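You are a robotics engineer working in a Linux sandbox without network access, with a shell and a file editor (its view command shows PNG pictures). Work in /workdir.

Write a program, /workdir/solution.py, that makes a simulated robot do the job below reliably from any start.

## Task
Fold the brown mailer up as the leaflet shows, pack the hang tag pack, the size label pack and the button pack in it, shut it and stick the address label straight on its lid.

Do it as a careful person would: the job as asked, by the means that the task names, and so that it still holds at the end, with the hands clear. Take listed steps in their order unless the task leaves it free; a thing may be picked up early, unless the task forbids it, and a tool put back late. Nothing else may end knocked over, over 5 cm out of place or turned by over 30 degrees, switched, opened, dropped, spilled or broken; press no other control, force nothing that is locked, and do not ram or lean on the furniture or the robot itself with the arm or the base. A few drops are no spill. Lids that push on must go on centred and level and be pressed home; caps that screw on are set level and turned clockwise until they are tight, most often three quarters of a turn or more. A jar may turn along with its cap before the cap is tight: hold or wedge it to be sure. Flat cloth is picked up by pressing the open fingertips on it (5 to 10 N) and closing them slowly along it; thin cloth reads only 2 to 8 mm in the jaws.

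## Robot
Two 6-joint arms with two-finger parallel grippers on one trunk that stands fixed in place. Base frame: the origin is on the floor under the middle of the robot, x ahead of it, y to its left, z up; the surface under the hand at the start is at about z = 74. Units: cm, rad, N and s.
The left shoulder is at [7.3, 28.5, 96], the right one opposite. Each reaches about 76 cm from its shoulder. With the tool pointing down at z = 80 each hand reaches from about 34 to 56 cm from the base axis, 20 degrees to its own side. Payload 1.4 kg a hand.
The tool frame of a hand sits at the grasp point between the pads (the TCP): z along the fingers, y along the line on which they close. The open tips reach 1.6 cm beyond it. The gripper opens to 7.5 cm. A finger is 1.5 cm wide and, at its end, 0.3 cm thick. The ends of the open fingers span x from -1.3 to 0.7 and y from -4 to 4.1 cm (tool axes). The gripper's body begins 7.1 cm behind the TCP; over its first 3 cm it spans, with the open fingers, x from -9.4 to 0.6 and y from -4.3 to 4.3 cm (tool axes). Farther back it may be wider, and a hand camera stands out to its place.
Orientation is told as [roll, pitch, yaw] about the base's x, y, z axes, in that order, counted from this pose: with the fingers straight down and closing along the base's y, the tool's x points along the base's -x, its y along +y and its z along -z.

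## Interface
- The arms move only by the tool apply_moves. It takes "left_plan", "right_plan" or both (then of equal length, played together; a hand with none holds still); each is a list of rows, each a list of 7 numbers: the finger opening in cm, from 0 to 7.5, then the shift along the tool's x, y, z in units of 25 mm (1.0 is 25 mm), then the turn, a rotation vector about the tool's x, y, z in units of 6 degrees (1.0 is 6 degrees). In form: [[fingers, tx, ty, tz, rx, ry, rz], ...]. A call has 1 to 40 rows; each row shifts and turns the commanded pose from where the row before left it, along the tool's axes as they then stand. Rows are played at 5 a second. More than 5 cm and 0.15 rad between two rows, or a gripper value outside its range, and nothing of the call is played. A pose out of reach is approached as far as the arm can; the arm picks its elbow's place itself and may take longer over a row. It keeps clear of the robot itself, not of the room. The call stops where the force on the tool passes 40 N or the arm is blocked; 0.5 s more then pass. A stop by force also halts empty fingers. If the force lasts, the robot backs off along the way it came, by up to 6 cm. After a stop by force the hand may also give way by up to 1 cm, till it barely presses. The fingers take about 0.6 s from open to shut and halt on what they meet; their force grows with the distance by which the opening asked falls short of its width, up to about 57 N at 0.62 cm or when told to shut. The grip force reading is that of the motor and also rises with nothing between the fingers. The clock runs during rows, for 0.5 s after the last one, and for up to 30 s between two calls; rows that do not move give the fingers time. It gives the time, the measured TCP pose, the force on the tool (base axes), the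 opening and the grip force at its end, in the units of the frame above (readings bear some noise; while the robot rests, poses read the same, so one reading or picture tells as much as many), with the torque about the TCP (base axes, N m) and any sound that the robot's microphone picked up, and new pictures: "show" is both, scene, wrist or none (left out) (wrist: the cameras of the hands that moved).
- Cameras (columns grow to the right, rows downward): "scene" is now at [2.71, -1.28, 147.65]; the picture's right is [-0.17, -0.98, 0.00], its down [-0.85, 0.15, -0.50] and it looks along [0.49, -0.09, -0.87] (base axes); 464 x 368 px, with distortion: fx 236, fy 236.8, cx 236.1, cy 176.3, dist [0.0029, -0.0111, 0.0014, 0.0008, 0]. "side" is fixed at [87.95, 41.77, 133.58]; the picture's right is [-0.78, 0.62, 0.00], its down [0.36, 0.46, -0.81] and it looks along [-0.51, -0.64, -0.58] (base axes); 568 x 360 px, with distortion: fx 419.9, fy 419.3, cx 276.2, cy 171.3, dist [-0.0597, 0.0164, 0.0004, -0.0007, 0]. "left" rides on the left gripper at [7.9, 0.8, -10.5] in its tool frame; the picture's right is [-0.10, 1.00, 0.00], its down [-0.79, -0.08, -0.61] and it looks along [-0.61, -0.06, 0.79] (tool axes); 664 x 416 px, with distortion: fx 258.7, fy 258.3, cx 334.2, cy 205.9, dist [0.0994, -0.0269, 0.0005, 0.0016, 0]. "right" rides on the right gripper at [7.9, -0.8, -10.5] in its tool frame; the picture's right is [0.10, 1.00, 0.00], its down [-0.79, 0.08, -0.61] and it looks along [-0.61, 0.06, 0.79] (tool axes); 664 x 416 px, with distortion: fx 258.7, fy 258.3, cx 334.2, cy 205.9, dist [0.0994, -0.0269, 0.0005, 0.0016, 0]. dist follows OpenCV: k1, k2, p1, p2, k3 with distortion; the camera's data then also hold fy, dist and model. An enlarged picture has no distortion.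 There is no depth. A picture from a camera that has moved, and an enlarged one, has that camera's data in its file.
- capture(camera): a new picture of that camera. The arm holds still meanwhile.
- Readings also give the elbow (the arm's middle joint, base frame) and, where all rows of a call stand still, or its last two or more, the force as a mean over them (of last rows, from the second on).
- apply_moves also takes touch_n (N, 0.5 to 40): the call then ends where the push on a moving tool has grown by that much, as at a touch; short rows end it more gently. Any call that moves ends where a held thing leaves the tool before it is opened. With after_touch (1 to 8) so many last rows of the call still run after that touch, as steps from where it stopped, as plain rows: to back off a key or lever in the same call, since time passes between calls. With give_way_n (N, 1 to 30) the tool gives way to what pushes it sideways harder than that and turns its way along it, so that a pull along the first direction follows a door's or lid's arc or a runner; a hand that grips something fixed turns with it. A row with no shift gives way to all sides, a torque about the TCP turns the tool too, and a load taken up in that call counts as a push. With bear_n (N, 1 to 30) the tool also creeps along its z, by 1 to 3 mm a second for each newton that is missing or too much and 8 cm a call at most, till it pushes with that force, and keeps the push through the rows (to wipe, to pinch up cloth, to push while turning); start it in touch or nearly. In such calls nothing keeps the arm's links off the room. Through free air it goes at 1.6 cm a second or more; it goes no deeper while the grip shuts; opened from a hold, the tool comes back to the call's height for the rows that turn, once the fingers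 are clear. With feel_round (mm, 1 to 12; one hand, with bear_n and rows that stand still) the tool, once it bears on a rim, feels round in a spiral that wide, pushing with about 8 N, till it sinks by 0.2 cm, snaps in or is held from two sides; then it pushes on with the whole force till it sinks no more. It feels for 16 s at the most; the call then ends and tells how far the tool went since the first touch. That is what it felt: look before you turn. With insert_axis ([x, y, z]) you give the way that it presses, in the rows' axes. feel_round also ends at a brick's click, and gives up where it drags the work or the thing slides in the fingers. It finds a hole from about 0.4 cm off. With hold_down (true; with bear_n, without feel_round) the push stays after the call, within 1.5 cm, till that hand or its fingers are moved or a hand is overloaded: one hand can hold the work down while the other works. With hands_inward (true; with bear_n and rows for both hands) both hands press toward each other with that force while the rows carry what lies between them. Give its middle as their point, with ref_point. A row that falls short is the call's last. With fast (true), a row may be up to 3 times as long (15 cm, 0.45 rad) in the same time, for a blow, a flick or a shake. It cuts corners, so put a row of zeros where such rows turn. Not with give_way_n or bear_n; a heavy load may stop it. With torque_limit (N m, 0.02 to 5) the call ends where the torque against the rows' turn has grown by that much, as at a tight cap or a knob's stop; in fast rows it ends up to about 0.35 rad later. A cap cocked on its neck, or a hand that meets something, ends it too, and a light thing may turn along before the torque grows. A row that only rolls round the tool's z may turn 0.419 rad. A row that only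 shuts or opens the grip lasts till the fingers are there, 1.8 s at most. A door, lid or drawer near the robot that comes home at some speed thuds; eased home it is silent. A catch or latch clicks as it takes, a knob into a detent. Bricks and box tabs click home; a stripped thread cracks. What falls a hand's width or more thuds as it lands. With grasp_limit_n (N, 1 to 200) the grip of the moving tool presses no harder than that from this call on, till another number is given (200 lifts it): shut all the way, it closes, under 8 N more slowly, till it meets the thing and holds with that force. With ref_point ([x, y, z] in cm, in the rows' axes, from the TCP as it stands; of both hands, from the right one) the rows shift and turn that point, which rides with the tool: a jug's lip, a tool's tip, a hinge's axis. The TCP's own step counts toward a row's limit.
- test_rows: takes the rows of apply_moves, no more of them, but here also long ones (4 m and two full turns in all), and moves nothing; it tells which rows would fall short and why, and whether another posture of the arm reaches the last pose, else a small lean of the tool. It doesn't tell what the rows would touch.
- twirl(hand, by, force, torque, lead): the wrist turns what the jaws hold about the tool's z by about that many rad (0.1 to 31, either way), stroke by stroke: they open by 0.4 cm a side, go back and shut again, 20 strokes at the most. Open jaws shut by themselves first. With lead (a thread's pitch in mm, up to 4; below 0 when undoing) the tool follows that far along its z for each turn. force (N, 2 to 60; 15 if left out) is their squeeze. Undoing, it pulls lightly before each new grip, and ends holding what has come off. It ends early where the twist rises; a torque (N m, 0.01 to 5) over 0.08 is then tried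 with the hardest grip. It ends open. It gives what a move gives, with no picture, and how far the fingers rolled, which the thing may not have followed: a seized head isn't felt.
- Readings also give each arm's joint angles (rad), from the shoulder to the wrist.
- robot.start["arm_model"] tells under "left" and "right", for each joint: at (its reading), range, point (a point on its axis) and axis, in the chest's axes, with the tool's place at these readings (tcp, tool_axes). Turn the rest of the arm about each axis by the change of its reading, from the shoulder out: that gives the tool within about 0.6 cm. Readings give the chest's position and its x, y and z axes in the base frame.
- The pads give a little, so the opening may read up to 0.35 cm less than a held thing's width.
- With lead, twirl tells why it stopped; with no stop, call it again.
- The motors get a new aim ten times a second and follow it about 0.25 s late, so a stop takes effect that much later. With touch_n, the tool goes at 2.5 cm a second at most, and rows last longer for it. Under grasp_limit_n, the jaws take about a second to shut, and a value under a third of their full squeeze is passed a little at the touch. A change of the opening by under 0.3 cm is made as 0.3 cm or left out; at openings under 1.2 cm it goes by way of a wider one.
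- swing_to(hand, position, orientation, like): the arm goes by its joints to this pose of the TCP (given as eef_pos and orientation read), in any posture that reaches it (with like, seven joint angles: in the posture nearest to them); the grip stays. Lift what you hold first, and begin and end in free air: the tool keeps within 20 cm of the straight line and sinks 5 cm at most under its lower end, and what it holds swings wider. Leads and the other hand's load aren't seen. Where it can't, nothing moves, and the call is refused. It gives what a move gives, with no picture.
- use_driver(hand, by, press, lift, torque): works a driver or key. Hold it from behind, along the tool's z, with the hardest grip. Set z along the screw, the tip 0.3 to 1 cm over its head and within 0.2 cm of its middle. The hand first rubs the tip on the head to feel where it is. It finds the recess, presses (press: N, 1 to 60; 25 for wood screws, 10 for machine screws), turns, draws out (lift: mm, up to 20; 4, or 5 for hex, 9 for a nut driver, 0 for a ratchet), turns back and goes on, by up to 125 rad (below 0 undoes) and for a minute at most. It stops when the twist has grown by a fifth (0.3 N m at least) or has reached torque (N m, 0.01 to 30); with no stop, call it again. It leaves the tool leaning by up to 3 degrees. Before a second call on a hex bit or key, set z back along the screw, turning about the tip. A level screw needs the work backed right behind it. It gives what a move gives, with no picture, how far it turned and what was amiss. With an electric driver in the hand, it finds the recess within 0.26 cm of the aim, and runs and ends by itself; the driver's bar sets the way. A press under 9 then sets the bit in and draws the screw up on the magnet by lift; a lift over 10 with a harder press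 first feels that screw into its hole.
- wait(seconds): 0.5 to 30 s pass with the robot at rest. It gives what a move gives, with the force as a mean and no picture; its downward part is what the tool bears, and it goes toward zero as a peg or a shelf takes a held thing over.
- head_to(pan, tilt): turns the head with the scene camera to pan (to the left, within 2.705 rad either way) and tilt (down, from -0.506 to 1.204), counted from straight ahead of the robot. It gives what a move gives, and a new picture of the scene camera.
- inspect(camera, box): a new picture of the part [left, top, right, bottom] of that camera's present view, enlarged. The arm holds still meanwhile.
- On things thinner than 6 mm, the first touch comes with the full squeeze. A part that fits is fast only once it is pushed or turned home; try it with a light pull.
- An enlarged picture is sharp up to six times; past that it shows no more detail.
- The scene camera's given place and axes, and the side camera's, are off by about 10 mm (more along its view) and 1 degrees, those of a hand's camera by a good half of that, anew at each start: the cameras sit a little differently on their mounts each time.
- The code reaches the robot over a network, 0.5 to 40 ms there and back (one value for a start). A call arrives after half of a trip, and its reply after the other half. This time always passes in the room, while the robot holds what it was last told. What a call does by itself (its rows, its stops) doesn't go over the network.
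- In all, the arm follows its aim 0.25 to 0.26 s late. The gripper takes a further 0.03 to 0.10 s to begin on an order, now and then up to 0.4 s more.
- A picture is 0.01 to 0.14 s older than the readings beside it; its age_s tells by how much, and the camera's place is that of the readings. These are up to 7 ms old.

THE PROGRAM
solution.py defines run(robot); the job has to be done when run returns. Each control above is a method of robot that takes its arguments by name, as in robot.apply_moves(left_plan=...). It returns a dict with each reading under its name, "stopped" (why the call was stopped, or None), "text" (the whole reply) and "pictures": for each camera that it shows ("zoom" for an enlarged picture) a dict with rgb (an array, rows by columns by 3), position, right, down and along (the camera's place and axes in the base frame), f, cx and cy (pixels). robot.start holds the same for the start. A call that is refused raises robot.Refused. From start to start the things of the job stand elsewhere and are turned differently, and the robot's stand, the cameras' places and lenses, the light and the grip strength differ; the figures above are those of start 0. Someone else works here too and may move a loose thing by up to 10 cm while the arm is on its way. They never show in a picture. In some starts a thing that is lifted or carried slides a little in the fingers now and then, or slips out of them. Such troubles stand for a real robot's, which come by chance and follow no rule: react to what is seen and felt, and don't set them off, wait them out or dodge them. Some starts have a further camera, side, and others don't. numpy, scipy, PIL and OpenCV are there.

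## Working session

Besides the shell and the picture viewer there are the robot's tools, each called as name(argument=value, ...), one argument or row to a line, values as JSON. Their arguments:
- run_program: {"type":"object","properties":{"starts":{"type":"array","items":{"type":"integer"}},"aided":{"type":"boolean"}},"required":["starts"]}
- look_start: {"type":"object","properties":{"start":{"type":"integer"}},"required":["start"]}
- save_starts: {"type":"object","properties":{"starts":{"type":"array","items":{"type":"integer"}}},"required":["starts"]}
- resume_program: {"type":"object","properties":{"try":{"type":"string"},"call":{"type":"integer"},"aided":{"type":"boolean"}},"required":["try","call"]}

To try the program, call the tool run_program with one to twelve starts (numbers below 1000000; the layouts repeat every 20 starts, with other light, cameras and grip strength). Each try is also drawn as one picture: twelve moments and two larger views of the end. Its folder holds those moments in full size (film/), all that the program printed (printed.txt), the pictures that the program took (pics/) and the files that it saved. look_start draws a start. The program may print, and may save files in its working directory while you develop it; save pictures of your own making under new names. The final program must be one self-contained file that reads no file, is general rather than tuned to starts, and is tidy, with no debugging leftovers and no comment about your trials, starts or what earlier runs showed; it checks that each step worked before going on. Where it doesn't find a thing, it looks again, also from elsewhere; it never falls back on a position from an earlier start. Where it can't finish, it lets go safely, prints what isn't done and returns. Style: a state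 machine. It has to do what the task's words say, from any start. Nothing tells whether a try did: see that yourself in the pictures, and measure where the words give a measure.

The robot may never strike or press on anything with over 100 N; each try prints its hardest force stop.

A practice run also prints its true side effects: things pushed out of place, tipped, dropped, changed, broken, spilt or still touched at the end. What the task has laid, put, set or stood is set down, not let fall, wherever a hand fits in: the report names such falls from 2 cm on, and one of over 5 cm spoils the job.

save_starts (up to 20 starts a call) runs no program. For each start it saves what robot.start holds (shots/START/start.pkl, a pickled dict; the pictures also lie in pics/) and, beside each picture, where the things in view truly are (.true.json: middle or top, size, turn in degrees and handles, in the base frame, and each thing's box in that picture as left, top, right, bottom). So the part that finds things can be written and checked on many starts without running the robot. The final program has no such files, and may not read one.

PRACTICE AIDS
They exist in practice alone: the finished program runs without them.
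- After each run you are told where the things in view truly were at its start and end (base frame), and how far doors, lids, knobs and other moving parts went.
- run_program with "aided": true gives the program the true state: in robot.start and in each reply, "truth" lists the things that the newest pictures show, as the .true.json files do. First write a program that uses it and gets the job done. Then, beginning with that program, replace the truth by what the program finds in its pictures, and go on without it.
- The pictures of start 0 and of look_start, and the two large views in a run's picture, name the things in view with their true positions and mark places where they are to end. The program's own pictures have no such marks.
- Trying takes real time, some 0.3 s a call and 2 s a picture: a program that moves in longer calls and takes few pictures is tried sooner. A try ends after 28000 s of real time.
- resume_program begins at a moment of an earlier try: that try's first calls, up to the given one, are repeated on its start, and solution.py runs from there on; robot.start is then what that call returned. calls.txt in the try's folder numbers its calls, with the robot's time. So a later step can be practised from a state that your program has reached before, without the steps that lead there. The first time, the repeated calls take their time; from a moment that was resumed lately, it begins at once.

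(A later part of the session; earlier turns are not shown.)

```bash
cd /workdir; ls; wc -l p*.py solution.py
```

```text
Z.pkl
__pycache__
aid.py
b.sh
bounds.py
cases.pkl
chk.py
ck2.py
clean.sh
clr.py
clr2.py
design.py
dev.py
dry.py
e1.py
e2.py
e3.py
e4.py
e5.py
e6.py
ed.py
gen.py
geom.py
kin.py
lg.py
lg2.py
lib.py
mk.sh
mon.py
off.py
old
outl.pkl
p1_core.py
p2_see.py
p2b_track.py
p3_bench.py
p4_fold.py
p5_job.py
pics
poses.py
prewrap
runs
s12.py
same.py
same_new.pkl
same_prewrap.pkl
same_v135.pkl
sc.py
shots
sil.py
sim2.py
sl.sh
solution.py
start0
t.py
t1.py
t10.py
t11.py
t12.py
t13.py
t14.py
t15.py
t16.py
t17.py
t18.py
t19.py
t2.py
t20.py
t21.py
t22.py
t23.py
t24.py
t25.py
t26.py
t3.py
t4.py
t5.py
t6.py
t7.py
t8.py
t9.py
tab.py
topv.py
v
v0.py
v1.py
v135
wrap.py
x.py
x2.py
x_flat.py
x_gather.py
x_label.py
x_roll.py
xfull.py
xp.py
   389 p1_core.py
   425 p2_see.py
   205 p2b_track.py
   308 p3_bench.py
   534 p4_fold.py
   612 p5_job.py
     1 poses.py
  2473 solution.py
  4947 total
```

```bash
cd /workdir; cat p5_job.py
```

```text
# ---------------------------------------------------------------- moving things

# Places on the blank for the left and the right fingertip to slide it by.
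DRAG_SPOTS = [((0, 13), (0, -13)), ((16, 0), (-9, 0)), ((-9, 0), (16, 0)), ((0, -13), (0, 13))]
LABEL_PLACE = vec(0, -2.1, LID_TOP)      # as the leaflet shows it from above
LABEL_SLIP = 0.5                         # by how much the closing fingers push the label ahead
LABEL_DROOP = 5                          # by how much the label hangs more steeply than the fingers that hold it


def pack_stop(centre, camera, lean, g, up=0.0):
    """The right hand across a pack, leaning about the line on which its fingers close."""
    c, s = cos_sin(lean)
    R = yawed(camera - 180) @ ahead(lean) @ down(180)
    return Stop(centre + yawed(camera) @ vec(lean / 25, 0, 0.7 * c + 0.65 * abs(s) - 0.5 + up) - 0.9 * R[:, 2], R, g)


def stack_place(level):
    """The middle of a pack in the box, with so many under it."""
    return vec(0.6, 0, CARD + (level + 0.5) * 1.7)


class Packer(Folder):
    """Slides the mailer about, and handles the packs and the label."""

    # ---- the mailer

    def way_to_place(self):
        """The blank's poses on its way to the work place, clear of what stays where it is."""
        start, goal = vec(*self.centre[:2], wrap(self.yaw)), self.work_place()
        fixed = np.vstack([self.feeder_points(), self.leaflet, np.linspace((10, self.wall, 0), (80, self.wall, 0), 70)])

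        def through(*poses):
            return np.vstack([start] + [np.linspace(a, b, int(np.abs((b - a) / (1.5, 1.5, 4)).max()) + 2)[1:]
                                        for a, b in zip((start,) + poses, poses)])

        turning_places = [goal[:2] + (dx, dy) for dx in (0, 3, 6) for dy in (-4, 0, 4)]
        ways = [through(goal)] + [through(vec(*p, start[2]), vec(*p, 0), goal) for p in turning_places]
        return min(ways, key=lambda way: sum(0.1 + max(0, 1.4 - blank_gap(pose, fixed)) ** 2 for pose in way))

    def slide_blank(self, way):
        """Slides the blank along the first part of its way under two pressed fingertips."""
        hands, obstacles = self.hands, self.obstacles()
        way = way[np.abs(way[:, 2] - way[0, 2]) < 36]
        spots = max(DRAG_SPOTS, key=lambda pair: (yawed(way[[0, -1], 2].mean())[:2, :2] @ np.subtract(*pair))[1])
        plans = {}
        for h, spot in zip(SIDE, spots):
            options = []
            for lean in (0, 15, -12, 30):
                for shift in (0, 3.5, -3.5):
                    point = vec(*spot, CARD) + shift * (vec(1, 0, 0) if spot[0] == 0 else vec(0, 1, 0))
                    R = ahead(lean) @ down(180)
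                    stops = [Stop(vec(x, y, TABLE) + yawed(yaw) @ point - R @ CORNER, R, 0, FREE, CORNER)
                             for x, y, yaw in way]
                    options.append((min(1.5, self.room_at(h, stops[::3] + stops[-1:], obstacles)), stops))
            plans[h] = max(options, key=lambda option: option[0])[1]
        for h, (first, *_) in plans.items():
            self.travel(h, first._replace(p=first.p + 4 * UP))
        hands.move(**{h: landing(stops[0]._replace(push=-9 * UP)) for h, stops in plans.items()})
        offsets = {h: hands.pose(h)[0] - stops[0].p for h, stops in plans.items()}

        def sliding(h):
            stops = plans[h]
            headings = [unit(b.p - a.p + 1e-9) for a, b in zip(stops, stops[1:])]
            return [stop._replace(p=stop.p + offsets[h], push=6 * (0.8 * heading - UP))
                    for stop, heading in zip(stops, headings[:1] + headings)]

        hands.move(step=1, **{h: sliding(h) for h in SIDE})
        ends = {h: sliding(h)[-1] for h in SIDE}
        hands.move(**{h: [end._replace(p=end.p + (end.p - hands.pose(h)[0]) * (1, 1, 0))] * 2
                      for h, end in ends.items()})
        hands.move(**{h: [Stop(hands.pose(h)[0] + up * UP, ends[h].R) for up in (0, 5)] for h in SIDE})
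        self.centre, self.yaw = vec(*way[-1, :2], TABLE), way[-1, 2]

    def carry_box(self):
        """Takes the box by its finished side walls and slides it to the work place."""
        hands = self.hands
        for h in SIDE:
            self.pinch_wall(h, 0)
        holds = {h: (self.local(hands.goal(h)[0]), yawed(-self.yaw) @ hands.goal(h)[1]) for h in SIDE}
        *place, self.yaw = self.work_place()
        self.centre = vec(*place, TABLE)
        hands.move(step=1, turn=3, **{h: [self.at(p, R, 0, FREE)] * 2 for h, (p, R) in holds.items()})
        for h in SIDE:
            self.let_go(h)

    # ---- the packs

    def grasp(self, name, centre, yaw, leans=(0, 10, -12, 20, 30, -25, 40, 50), skews=(0, 18, -18)):
        """The camera side and the least lean with which the right hand can take a pack there."""
        obstacles = self.obstacles(but=name)
        for lean, skew, camera in product(leans, skews, (yaw, yaw + 180)):
            g = PACKS[name].size[1] + (3 if skew else 2)
            if self.room_at("right", [pack_stop(centre, camera + skew, lean, g, up) for up in (0, 6)],
                            obstacles, True) > 0.3:
                return camera + skew, lean

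    @staticmethod
    def in_way(name, place, way, spare=0.0):
        """Whether a pack would be touched by the sliding blank, or be too near it at the end for the fingers."""
        points = block(*place, PACKS[name].size, 1.5)
        return blank_gap(way[-1], points) < 2.4 + spare or any(blank_gap(pose, points) < 1 + spare for pose in way)

    def free_spot(self, name, lean, way):
        """A place beside the blank's way where a pack can be put down with this lean and taken again upright."""
        size, others, (_, _, z) = PACKS[name].size, cKDTree(self.pack_points(but=name)), self.packs[name][0]
        spots = [(vec(x, y, z), yaw) for x in np.arange(max(25, self.table_front + 6.5), 57, 1.0)
                 for y in np.arange(max(-40, self.wall + 6), -18, 1.0) for yaw in (180, 225, 135, 270)]
        corners = vec((28, -34), (54, -34), (54, -22))
        spots.sort(key=lambda spot: np.linalg.norm(spot[0][:2] - corners, axis=1).min() + 3 * (spot[1] != 180))
        for place in spots:
            room = block(*place, size + (0, 3, 0), 1.5)
            cramped = room[:, 1].min() < self.wall + 1 or others.query(room)[0].min() < 1
            if cramped or self.in_way(name, place, way, 0.8):
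                continue
            if (put := self.grasp(name, *place, [lean], [0])) and self.grasp(name, *place, (0, 10)):
                return place[0], put[0]

    def take_pack(self, name, camera, lean):
        """Looks again from above the pack, and lifts it if it is still there."""
        hands, (centre, yaw) = self.hands, self.packs[name]
        g = PACKS[name].size[1] + (3 if abs(wrap(camera - yaw, 180)) > 5 else 2)
        self.travel("right", pack_stop(centre, camera, lean, g, 6))
        seen = fit_pack(self.hand_view("right"), name, centre, yaw)
        if seen is None or np.linalg.norm(seen[0] - centre) > 2:
            raise Trouble(f"the {name} is not where it was")
        centre, camera = seen[0], camera + wrap(seen[1] - yaw, 180)
        self.move("right", [pack_stop(centre, camera, lean, g, up) for up in (2.5, 0)])
        hands.rest("right", 0, rows=3, options=dict(grasp_limit_n=15))
        self.held["right"] = name, pack_stop(centre, camera, lean, 0)
        del self.packs[name]
        self.check_held(name)
        self.move("right", pack_stop(centre, camera, lean, 0, 4))
        self.check_held(name)

    def check_held(self, name):
        if abs(self.hands.width("right") - PACKS[name].size[1]) > 0.7:
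            del self.held["right"]
            raise Trouble(f"the {name} is not in the fingers")

    def put_pack(self, name, stop_at):
        """Sets the held pack down; stop_at gives the hand's stop at a height over its place."""
        hands = self.hands
        self.move("right", [stop_at(1.5), stop_at(0.5), stop_at(0), stop_at(0)._replace(push=-3 * UP)])
        self.check_held(name)
        del self.held["right"]
        hands.rest("right", PACKS[name].size[1] + 0.8, options=dict(grasp_limit_n=200))
        self.move("right", [stop_at(0.3)._replace(g=None), stop_at(3)._replace(g=None)])

    def put_pack_back(self):
        """Sets the held pack down where it was taken."""
        name, stop = self.held["right"]
        self.check_held(name)
        self.travel("right", stop._replace(p=stop.p + 4 * UP), load=3.5)
        self.put_pack(name, lambda up: stop._replace(p=stop.p + up * UP))

    def shift_pack(self, name, way):
        """Brings a pack towards where it is out of the way and easy to reach; false if there is no such place."""
        found = self.grasp(name, *self.packs[name])
        spot = found and self.free_spot(name, found[1], way)
        if not spot:
            return not self.grasp(name, *self.packs[name], (0, 10, -12, 20)) and self.draw_pack_in(name)
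        if np.linalg.norm(spot[0] - self.packs[name][0]) < 1.2 and abs(wrap(spot[1] - found[0], 180)) < 10:
            return False
        self.take_pack(name, *found)
        self.travel("right", pack_stop(*spot, found[1], 0, 4), load=3.5)
        self.put_pack(name, lambda up: pack_stop(*spot, found[1], 0, up))
        self.packs[name] = spot
        return True

    def draw_pack_in(self, name):
        """Draws a pack that cannot be grasped into the open; false if there is no room.

        The fingertips are pressed on it or hooked behind it.
        """
        (centre, yaw), obstacles, options = self.packs[name], self.obstacles(but=name), []
        off, size = centre - vec(42, -26, 0), PACKS[name].size
        for turn, lean, camera in product((0, 30, -30, 70, -70), (20, 35, 0, 45, 60), (180, 270, 90, 0)):
            axes = yawed(np.degrees(np.arctan2(off[1], off[0])) + turn)
            R, g, out = axes @ ahead(lean) @ down(camera), 0 if camera % 180 else 3, axes[:, 0]
            if lean <= 35:
                way = [(0, up, 0) for up in (6, 2.6, 2.1, 1.7)] + [(back, 1.7, 4) for back in (0, 0, 3, 6)]
                way += [(6, 1.7, 0), (6, 6, 0)]
            else:
                behind = ((block(centre, yaw, size) - centre) @ out).max() + 1.5 + lean / 50
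                way = [(back - behind, up, 0)
                       for back, up in ((1, 6), (0, 2.5), (0, 1), (5, 1), (9.5, 1), (8.5, 1.3), (9.5, 6))]
            stops = [Stop(vec(*centre[:2], TABLE + up) - back * out - R @ CORNER, R, g,
                          -n * (UP + 0.4 * (back > 0) * out), CORNER) for back, up, n in way]
            swept = np.vstack([block(centre - back * out, yaw, size, 1.5) for back in (3, 7)])
            room = min(self.room_at("right", stops[::2], obstacles),
                       obstacles.query(swept)[0].min(), swept[:, 1].min() - self.wall)
            options.append((min(room, 1) - abs(turn) / 100 - 0.2 * (g == 0) - 0.3 * (lean > 35), stops))
        room, stops = max(options, key=lambda option: option[0])
        if room > -1:
            self.travel("right", stops[0])
            self.move("right", stops[1:], step=1.2)
        return room > -1

    def pack(self, name, camera, lean, level):
        """Lays a pack in the middle of the box, on top of those that are there."""
        def over(up, u=0.0, v=0.0, forward=9):
            stop = pack_stop(stack_place(level) + (u, v, 0.2 + up), 270, lean, 0)
            return self.at(stop.p + 0.9 * stop.R[:, 2], ahead(forward) @ stop.R, 0, vec(0, 0, 0.9))

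        high = 8.5 - 1.7 * level
        self.take_pack(name, camera, lean)
        self.travel("right", over(high, -1.6, -19, 15), load=3.5)
        self.check_held(name)
        self.move("right", over(high, -0.9, 0, 15))
        self.put_pack(name, over)
        self.move("right", [over(*x)._replace(g=None) for x in ((high, -1.1, 0, 15), (high + 1, -3.6, -6, 15))])

    def in_box(self, view, name, level):
        """Whether a pack is seen lying on top of the others, clear of where the lid's flaps go."""
        place = self.world(stack_place(level))
        for shift, turn in product(((0, 0, 0), (0, 2.5, 0), (0, -2.5, 0), (2, 0, 0), (-2, 0, 0)), (90, 60, 120)):
            if found := fit_pack(view, name, place + shift, self.yaw + turn):
                return (abs(self.local(block(*found, PACKS[name].size))) < (5.9, 8.2, LID_TOP)).all()
        return False

    # ---- the label

    def take_label(self):
        """Pinches the label's free end, rising as the fingers shut so as not to lever on the feeder, and lifts it."""
        def pinching(along, up, g, lean):
            centre, heading = self.label
            R = yawed(heading) @ ahead(lean) @ down(90)
            return Stop(centre + yawed(heading) @ vec(along - LABEL_GRIP, 0, up) - R @ TIP, R, g)

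        lean = next((a for a in (60, 55, 50)
                     if all(self.hands.reaches("left", pinching(-4, up, 0, a)) for up in (0, 6))), 45)
        self.travel("left", pinching(-3, 7, 2.6, lean - 15))
        seen = fit_label(self.hand_view("left"), *self.label)
        if seen is None or np.linalg.norm(seen[0] - self.label[0]) > 2:
            raise Trouble("the label is not where it was")
        self.label = seen
        self.move("left", [pinching(*x, 2.6, lean) for x in ((-4, 3), (-4, 0.6), (-2.5, 0.2), (0, 0.2), (0, 0.2))])
        self.move("left", [pinching(0, 0.7, 1.3, lean)] * 2 + [pinching(0, 1.1, 0, lean)] * 3)
        self.held["left"] = "label", pinching(0, 1.1, 0, lean)
        self.move("left", [pinching(*x, 0, lean) for x in ((0, 1.7), (0.3, 3), (0.3, 4.5), (-1, 7))], step=1)

    def label_in_fingers(self, axes):
        """The shift and turn of the label that hangs over the lid, if the right hand's camera sees it."""
        for v, z, inward in ((-4, 16, 3), (-8, 15, 12)):
            stops = [self.at(LABEL_PLACE + (u, v, z), tool("right", 8, inward, 80), 7.5) for u in (6, 4, 2, 0, -2)]
            self.travel("right", next((stop for stop in stops if self.hands.reaches("right", stop, 0)), stops[-1]))
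            if (seen := fit_hanging_label(self.hand_view("right"), self.world(self.where("left")), axes)) is not None:
                return seen

    def stick_label(self):
        """Lays the held label on the lid, far end first; the right hand holds it down while the left one lets go."""
        def laying(u, up, g=0.0):
            return self.at(LABEL_PLACE + (u - LABEL_SLIP, 0, up) + shift, turn @ ahead(lean) @ down(90), g)

        def sloping(angle, up=0.0):
            c, s = cos_sin(angle)
            return laying(4.05 - free * c, free * s + up)

        shift, turn, free = np.zeros(3), np.eye(3), LABEL[0] / 2 + LABEL_GRIP
        for lean in (60, 57, 54, 51, 48):
            if self.hands.leeway("left", laying(-5.8, 2)) > 0.5:
                break
        slope = 90 - lean + LABEL_DROOP
        hanging = ahead(-slope)
        self.travel("left", sloping(slope, 2.6), load=6)
        seen = self.label_in_fingers(yawed(self.yaw) @ hanging)
        if seen is None:
            self.travel("right", PARKED["right"])
            self.travel("left", PARKED["left"], load=6)
            if self.spot(search_label, fit_label):
                del self.held["left"]
                raise Trouble("the label is still on the feeder")
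            self.travel("left", sloping(slope, 2.6), load=6)
        else:
            across, twist = seen
            turn = hanging @ yawed(-twist) @ hanging.T
            shift = LABEL_GRIP * hanging[:, 0] - turn @ hanging @ vec(LABEL_GRIP, across, 0)
        self.move("left", [sloping(slope, 0.5)] * 2 + [sloping(angle) for angle in np.linspace(slope - 3, 7, 4)],
                  step=1)
        holding = [self.at(LABEL_PLACE + (1.5, v, up), tool("right", 5, 35, 90), 0, CORNER, -n * UP)
                   for v, up, n in ((-3, 5, 0), (0, 1, 0), (0, 0, 0), (0, 0, 6))]
        self.travel("right", holding[0])
        self.move("right", holding[1:])
        del self.held["left"]
        self.move("left", [laying(0.3 - LABEL_GRIP, 1.1, 1.3)] * 3)
        self.move("left", [laying(*x, 1.3) for x in ((-3.5, 1.2), (-5, 1.4), (-5.8, 2))], step=1)
        self.lift_off("right", 5, 6)
        self.lift_off("left", 4, 3)
        self.travel("left", LOOKOUT["left"])

    def rub_label(self):
        """Presses the label down all along its length."""
        def touching(u, up, n=0):
            return self.at(LABEL_PLACE + (u, 0, up), ahead(10) @ down(180), 3.6, CORNER, -n * UP)

        dab = (1, 0), (0.5, 0), (0.2, 0), (0, 0), (0, 3), (0, 8), (0, 8), (0, 0), (1, 0)
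        self.travel("right", touching(3, 4))
        self.move("right", [touching(u, *x) for u in (3.2, 1.6, 0, -1.6, -3.2) for x in dab])
        self.lift_off("right", 5)

    def label_on_lid(self, view):
        """The label's distance from its place on the lid and its turn, if it is seen there."""
        place = self.world(LABEL_PLACE)
        for shift in ((0, 0, 0), (0, 2, 0), (0, -2, 0), (2, 0, 0), (-2, 0, 0)):
            if found := fit_label(view, place + shift, self.yaw):
                return np.linalg.norm((found[0] - place)[:2]), wrap(found[1] - self.yaw)


# ---------------------------------------------------------------- the job

class State(Enum):
    SURVEY = "finding the things"
    CALIBRATE = "calibrating the hands"
    PLACE = "putting the blank in its place"
    INNER_WALLS = "creasing the inner walls"
    BACK_EARS = "folding the back ears"
    FRONT_WALL = "raising the front wall"
    FRONT_EARS = "folding the front ears"
    OUTER_WALLS = "creasing the outer walls"
    SIDE_WALLS = "locking the side walls"
    PACKS = "packing the packs"
    WINGS = "folding the lid's wings"
    LID = "shutting the lid"
    LABEL = "sticking the label on"
    RUB = "pressing the label down"
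    DONE = "done"


class GiveUp(Exception):
    """A step has been tried too often."""


class Job(Packer):
    """The state machine. A state's method checks what was last seen, acts once if need be, and gives the next state."""
    BOTH = ("right", "left")

    def __init__(self, robot):
        super().__init__(robot)
        self.state, self.tries, self.calibrated, self.packed = State.SURVEY, Counter(), set(), []

    def run(self):
        try:
            while self.state is not State.DONE:
                try:
                    self.state = getattr(self, "do_" + self.state.name.lower())()
                except (Trouble, self.robot.Refused) as trouble:
                    print(f"While {self.state.value}: {trouble}")
                    self.recover()
        except GiveUp as reason:
            states = list(State)
            print(f"Gave up {reason}. Not done:",
                  "; ".join(state.value for state in states[states.index(self.state):-1]))
        self.holding.clear()
        self.free_hands()

    def may_try(self, what, times):
        self.tries[what] += 1
        return self.tries[what] <= times

    def insist(self, what, times):
        if not self.may_try(what, times):
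            raise GiveUp(what)

    def free_hands(self):
        """Takes the hands off the work, the one that pressed it down last.

        A held pack is set down; a label or a wall is kept.
        """
        hands = self.hands
        for h in (hands.moved_last, OTHER[hands.moved_last]):
            try:
                if h in self.holding:
                    self.move(h, self.holding[h])
                    continue
                if h == "right" and h in self.held:
                    self.lift_off(h, 3)
                    self.put_pack_back()
                if h in self.held:
                    self.travel(h, LOOKOUT[h]._replace(g=0), load=6)
                    continue
                if hands.pose(h)[0][2] < TABLE + 16 or hands.opening[h] < 7.5:
                    self.let_go(h, 6)
                self.travel(h, LOOKOUT[h])
            except (Trouble, self.robot.Refused) as trouble:
                print(f"While freeing the {h} hand: {trouble}")

    def recover(self):
        """Frees the hands and looks at everything afresh."""
        while True:
            self.insist("recovering", 15)
            self.free_hands()
            try:
                if len(self.calibrated) == 2:
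                    self.look(*self.loose_creases())
                    if not self.holding and not self.held:
                        self.find_packs([name for name in PACKS if name not in self.packed])
                return
            except (Trouble, self.robot.Refused) as trouble:
                print(f"While looking again: {trouble}")

    def moved_to_place(self, slack):
        """Takes one step towards having the blank at the work place with no pack in the way, if that is needed."""
        way = self.way_to_place()
        if blocking := [name for name, place in self.packs.items() if self.in_way(name, place, way)]:
            self.insist("moving packs out of the way", 12)
            if not any(self.shift_pack(name, way)
                       for name in sorted(self.packs, key=lambda name: name not in blocking)):
                raise Trouble(f"there is no free place for the {blocking[0]}")
            self.find_packs(PACKS)
        elif self.off_place() > slack and self.may_try(f"sliding the blank while {self.state.value}", 10):
            self.slide_blank(way)
            self.look()
        else:
            return False
        return True

    # ---- the states

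    def do_survey(self):
        self.insist("looking for the things", 3)
        self.centre = vec(35, 0, TABLE)
        self.park()
        if self.find_blank(with_head=True) < 0.6:
            raise Trouble("the flat mailer is not clearly seen")
        self.find_bounds()
        return State.CALIBRATE

    def do_calibrate(self):
        for h in self.BOTH:
            if h not in self.calibrated:
                self.insist("calibrating the hands", 6)
                centre, yaw, share = self.centre, self.yaw, self.calibrate_hand(h)
                self.find_blank()
                if share > 0.7 and np.linalg.norm(self.centre - centre) < 0.3 and abs(wrap(self.yaw - yaw)) < 1:
                    self.calibrated.add(h)
                return State.CALIBRATE
        self.find_label()
        self.find_packs(PACKS)
        return State.PLACE

    def do_place(self):
        return State.PLACE if self.moved_to_place(1) else State.INNER_WALLS

    def do_inner_walls(self):
        if self.moved_to_place(2):
            return State.INNER_WALLS
        for h in self.BOTH:
            if self.folds[h + " top"] + self.folds[h + " inner"] < 29:
                self.insist(f"creasing the {h} inner wall", 25)
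                self.crease_inner_wall(h)
                self.look(h + " inner")
                return State.INNER_WALLS
        return State.BACK_EARS

    def do_back_ears(self):
        for side in self.BOTH:
            name = side + " back ear"
            if self.folds[name] < 76 or self.folds[name] < 82 and self.may_try("finishing the " + name, 2):
                if not self.moved_to_place(2):
                    self.insist("folding the " + name, 25)
                    self.fold_back_ear(side)
                    self.look(name)
                return State.BACK_EARS
        return State.FRONT_WALL

    def do_front_wall(self):
        if self.moved_to_place(1.6):
            return State.FRONT_WALL
        if self.folds["front"] < 56:
            self.insist("raising the front wall", 25)
            self.raise_front()
        elif self.folds["front"] < 72 or self.folds["front"] < 76 and self.may_try("finishing the front wall", 2):
            self.insist("setting the front wall", 6)
            self.set_front()
        else:
            return State.FRONT_EARS
        self.look("front")
        return State.FRONT_WALL

    def do_front_ears(self):
        for h in self.BOTH:
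            name = h + " front ear"
            if self.folds[name] < 78:
                self.insist("folding the " + name, 4)
                self.fold_front_ear(h)
                self.look(name)
                return State.FRONT_EARS
        return State.FRONT_EARS if self.moved_to_place(2) else State.OUTER_WALLS

    def do_outer_walls(self):
        for h in self.BOTH:
            if self.folds[h + " outer"] < 30:
                self.insist(f"creasing the {h} outer wall", 4)
                self.crease_outer_wall(h)
                self.look(h + " outer", h + " inner")
                return State.OUTER_WALLS
        if min(self.folds[f"{h} {ear} ear"] for h in SIDE for ear in ("front", "back")) < 70:
            self.insist("folding the ears again", 3)
            return State.BACK_EARS
        return State.SIDE_WALLS

    def do_side_walls(self):
        h = next((h for h in self.BOTH if not self.locked(h)), None)
        for holder in [holder for holder in self.holding if self.locked(OTHER[holder])]:
            self.let_go(holder)
        if h is None:
            self.look()
            return State.PACKS
        holder, off = OTHER[h], abs(self.off_hold())
        by_ear = not self.locked(holder)
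        if holder not in self.holding:
            self.insist("holding the box", 7)
            if by_ear:
                self.hold_back_up()
            else:
                self.pinch_wall(holder)
            self.look("back")
        elif by_ear and (self.folds["back"] < 70 or off[2] > 4.5 and self.may_try("taking the ears anew", 3)):
            self.let_back_down()
            self.look(*self.loose_creases())
        elif (off[:2].max() > 1.3 or not by_ear and off[2] > 4) and self.may_try("shifting the held box", 8):
            self.shift_hold(holder)
            self.look()
        else:
            self.insist(f"locking the {h} wall", 6)
            self.roll_wall(h)
            self.look(h + " outer", h + " top", h + " inner")
        return State.SIDE_WALLS

    def do_packs(self):
        if self.off_place() > 2.5 and self.may_try("moving the box", 3):
            self.carry_box()
            self.look()
            return State.PACKS
        waiting = [name for name in PACKS if name not in self.packed]
        if not waiting:
            return State.WINGS
        name, level = waiting[0], len(self.packed)
        self.insist("packing the " + name, 6)
        self.find_packs(waiting)
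        if name in self.packs and np.linalg.norm(self.local(self.packs[name][0])[:2]) > 9:
            found = self.grasp(name, *self.packs[name], (0, 10, -12, 20))
            if not found:
                self.shift_pack(name, self.way_to_place()[-1:])
                return State.PACKS
            self.pack(name, *found, level)
        if self.in_box(self.look(), name, level):
            self.packed.append(name)
            self.packs.pop(name, None)
        return State.PACKS

    def do_wings(self):
        least = min(self.folds[h + " wing"] for h in SIDE)
        if least < 45:
            self.insist("creasing the wings", 3)
            self.crease_wings()
        elif least < 84 and self.may_try("flattening the wings", 3):
            self.flatten_wings()
        else:
            return State.LID
        self.look("left wing", "right wing", "lid")
        return State.WINGS

    def do_lid(self):
        gap = self.lid_gap()
        if self.tucked() and (gap < 1 or not self.may_try("pressing the lid home", 1 if gap < 6 else 4)):
            return State.LABEL
        if self.tucked():
            self.shut_lid()
        elif self.folds["lid"] > 16:
            self.insist("raising the lid again", 6)
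            self.raise_lid()
        elif min(self.folds[h + " wing"] for h in SIDE) < 75 and self.may_try("going back to the wings", 1):
            return State.WINGS
        elif self.off_place() > 3.5 and self.may_try("moving the box", 5):
            self.carry_box()
        elif self.folds["tuck"] < 22:
            self.insist("creasing the tuck flap", 5)
            self.crease_tuck()
        else:
            self.insist("shutting the lid", 5)
            self.shut_lid()
        self.look("lid", "tuck")
        return State.LID

    def do_label(self):
        self.insist("sticking the label on", 4)
        if "left" not in self.held:
            if self.tries["sticking the label on"] > 1 and self.label_on_lid(self.look()):
                return State.RUB
            self.find_label()
            self.take_label()
        self.stick_label()
        return State.RUB

    def do_rub(self):
        self.insist("pressing the label down", 3)
        self.rub_label()
        seen = self.label_on_lid(self.look("lid"))
        if seen is None:
            return State.LABEL
        if self.lid_gap() > 6:
            raise Trouble("the lid is not quite shut")
        off, turn = seen
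        print(f"The mailer is shut; the label lies {off:.1f} cm from its place, turned by {abs(turn):.0f} degrees.")
        return State.DONE


def run(robot):
    Job(robot).run()
```

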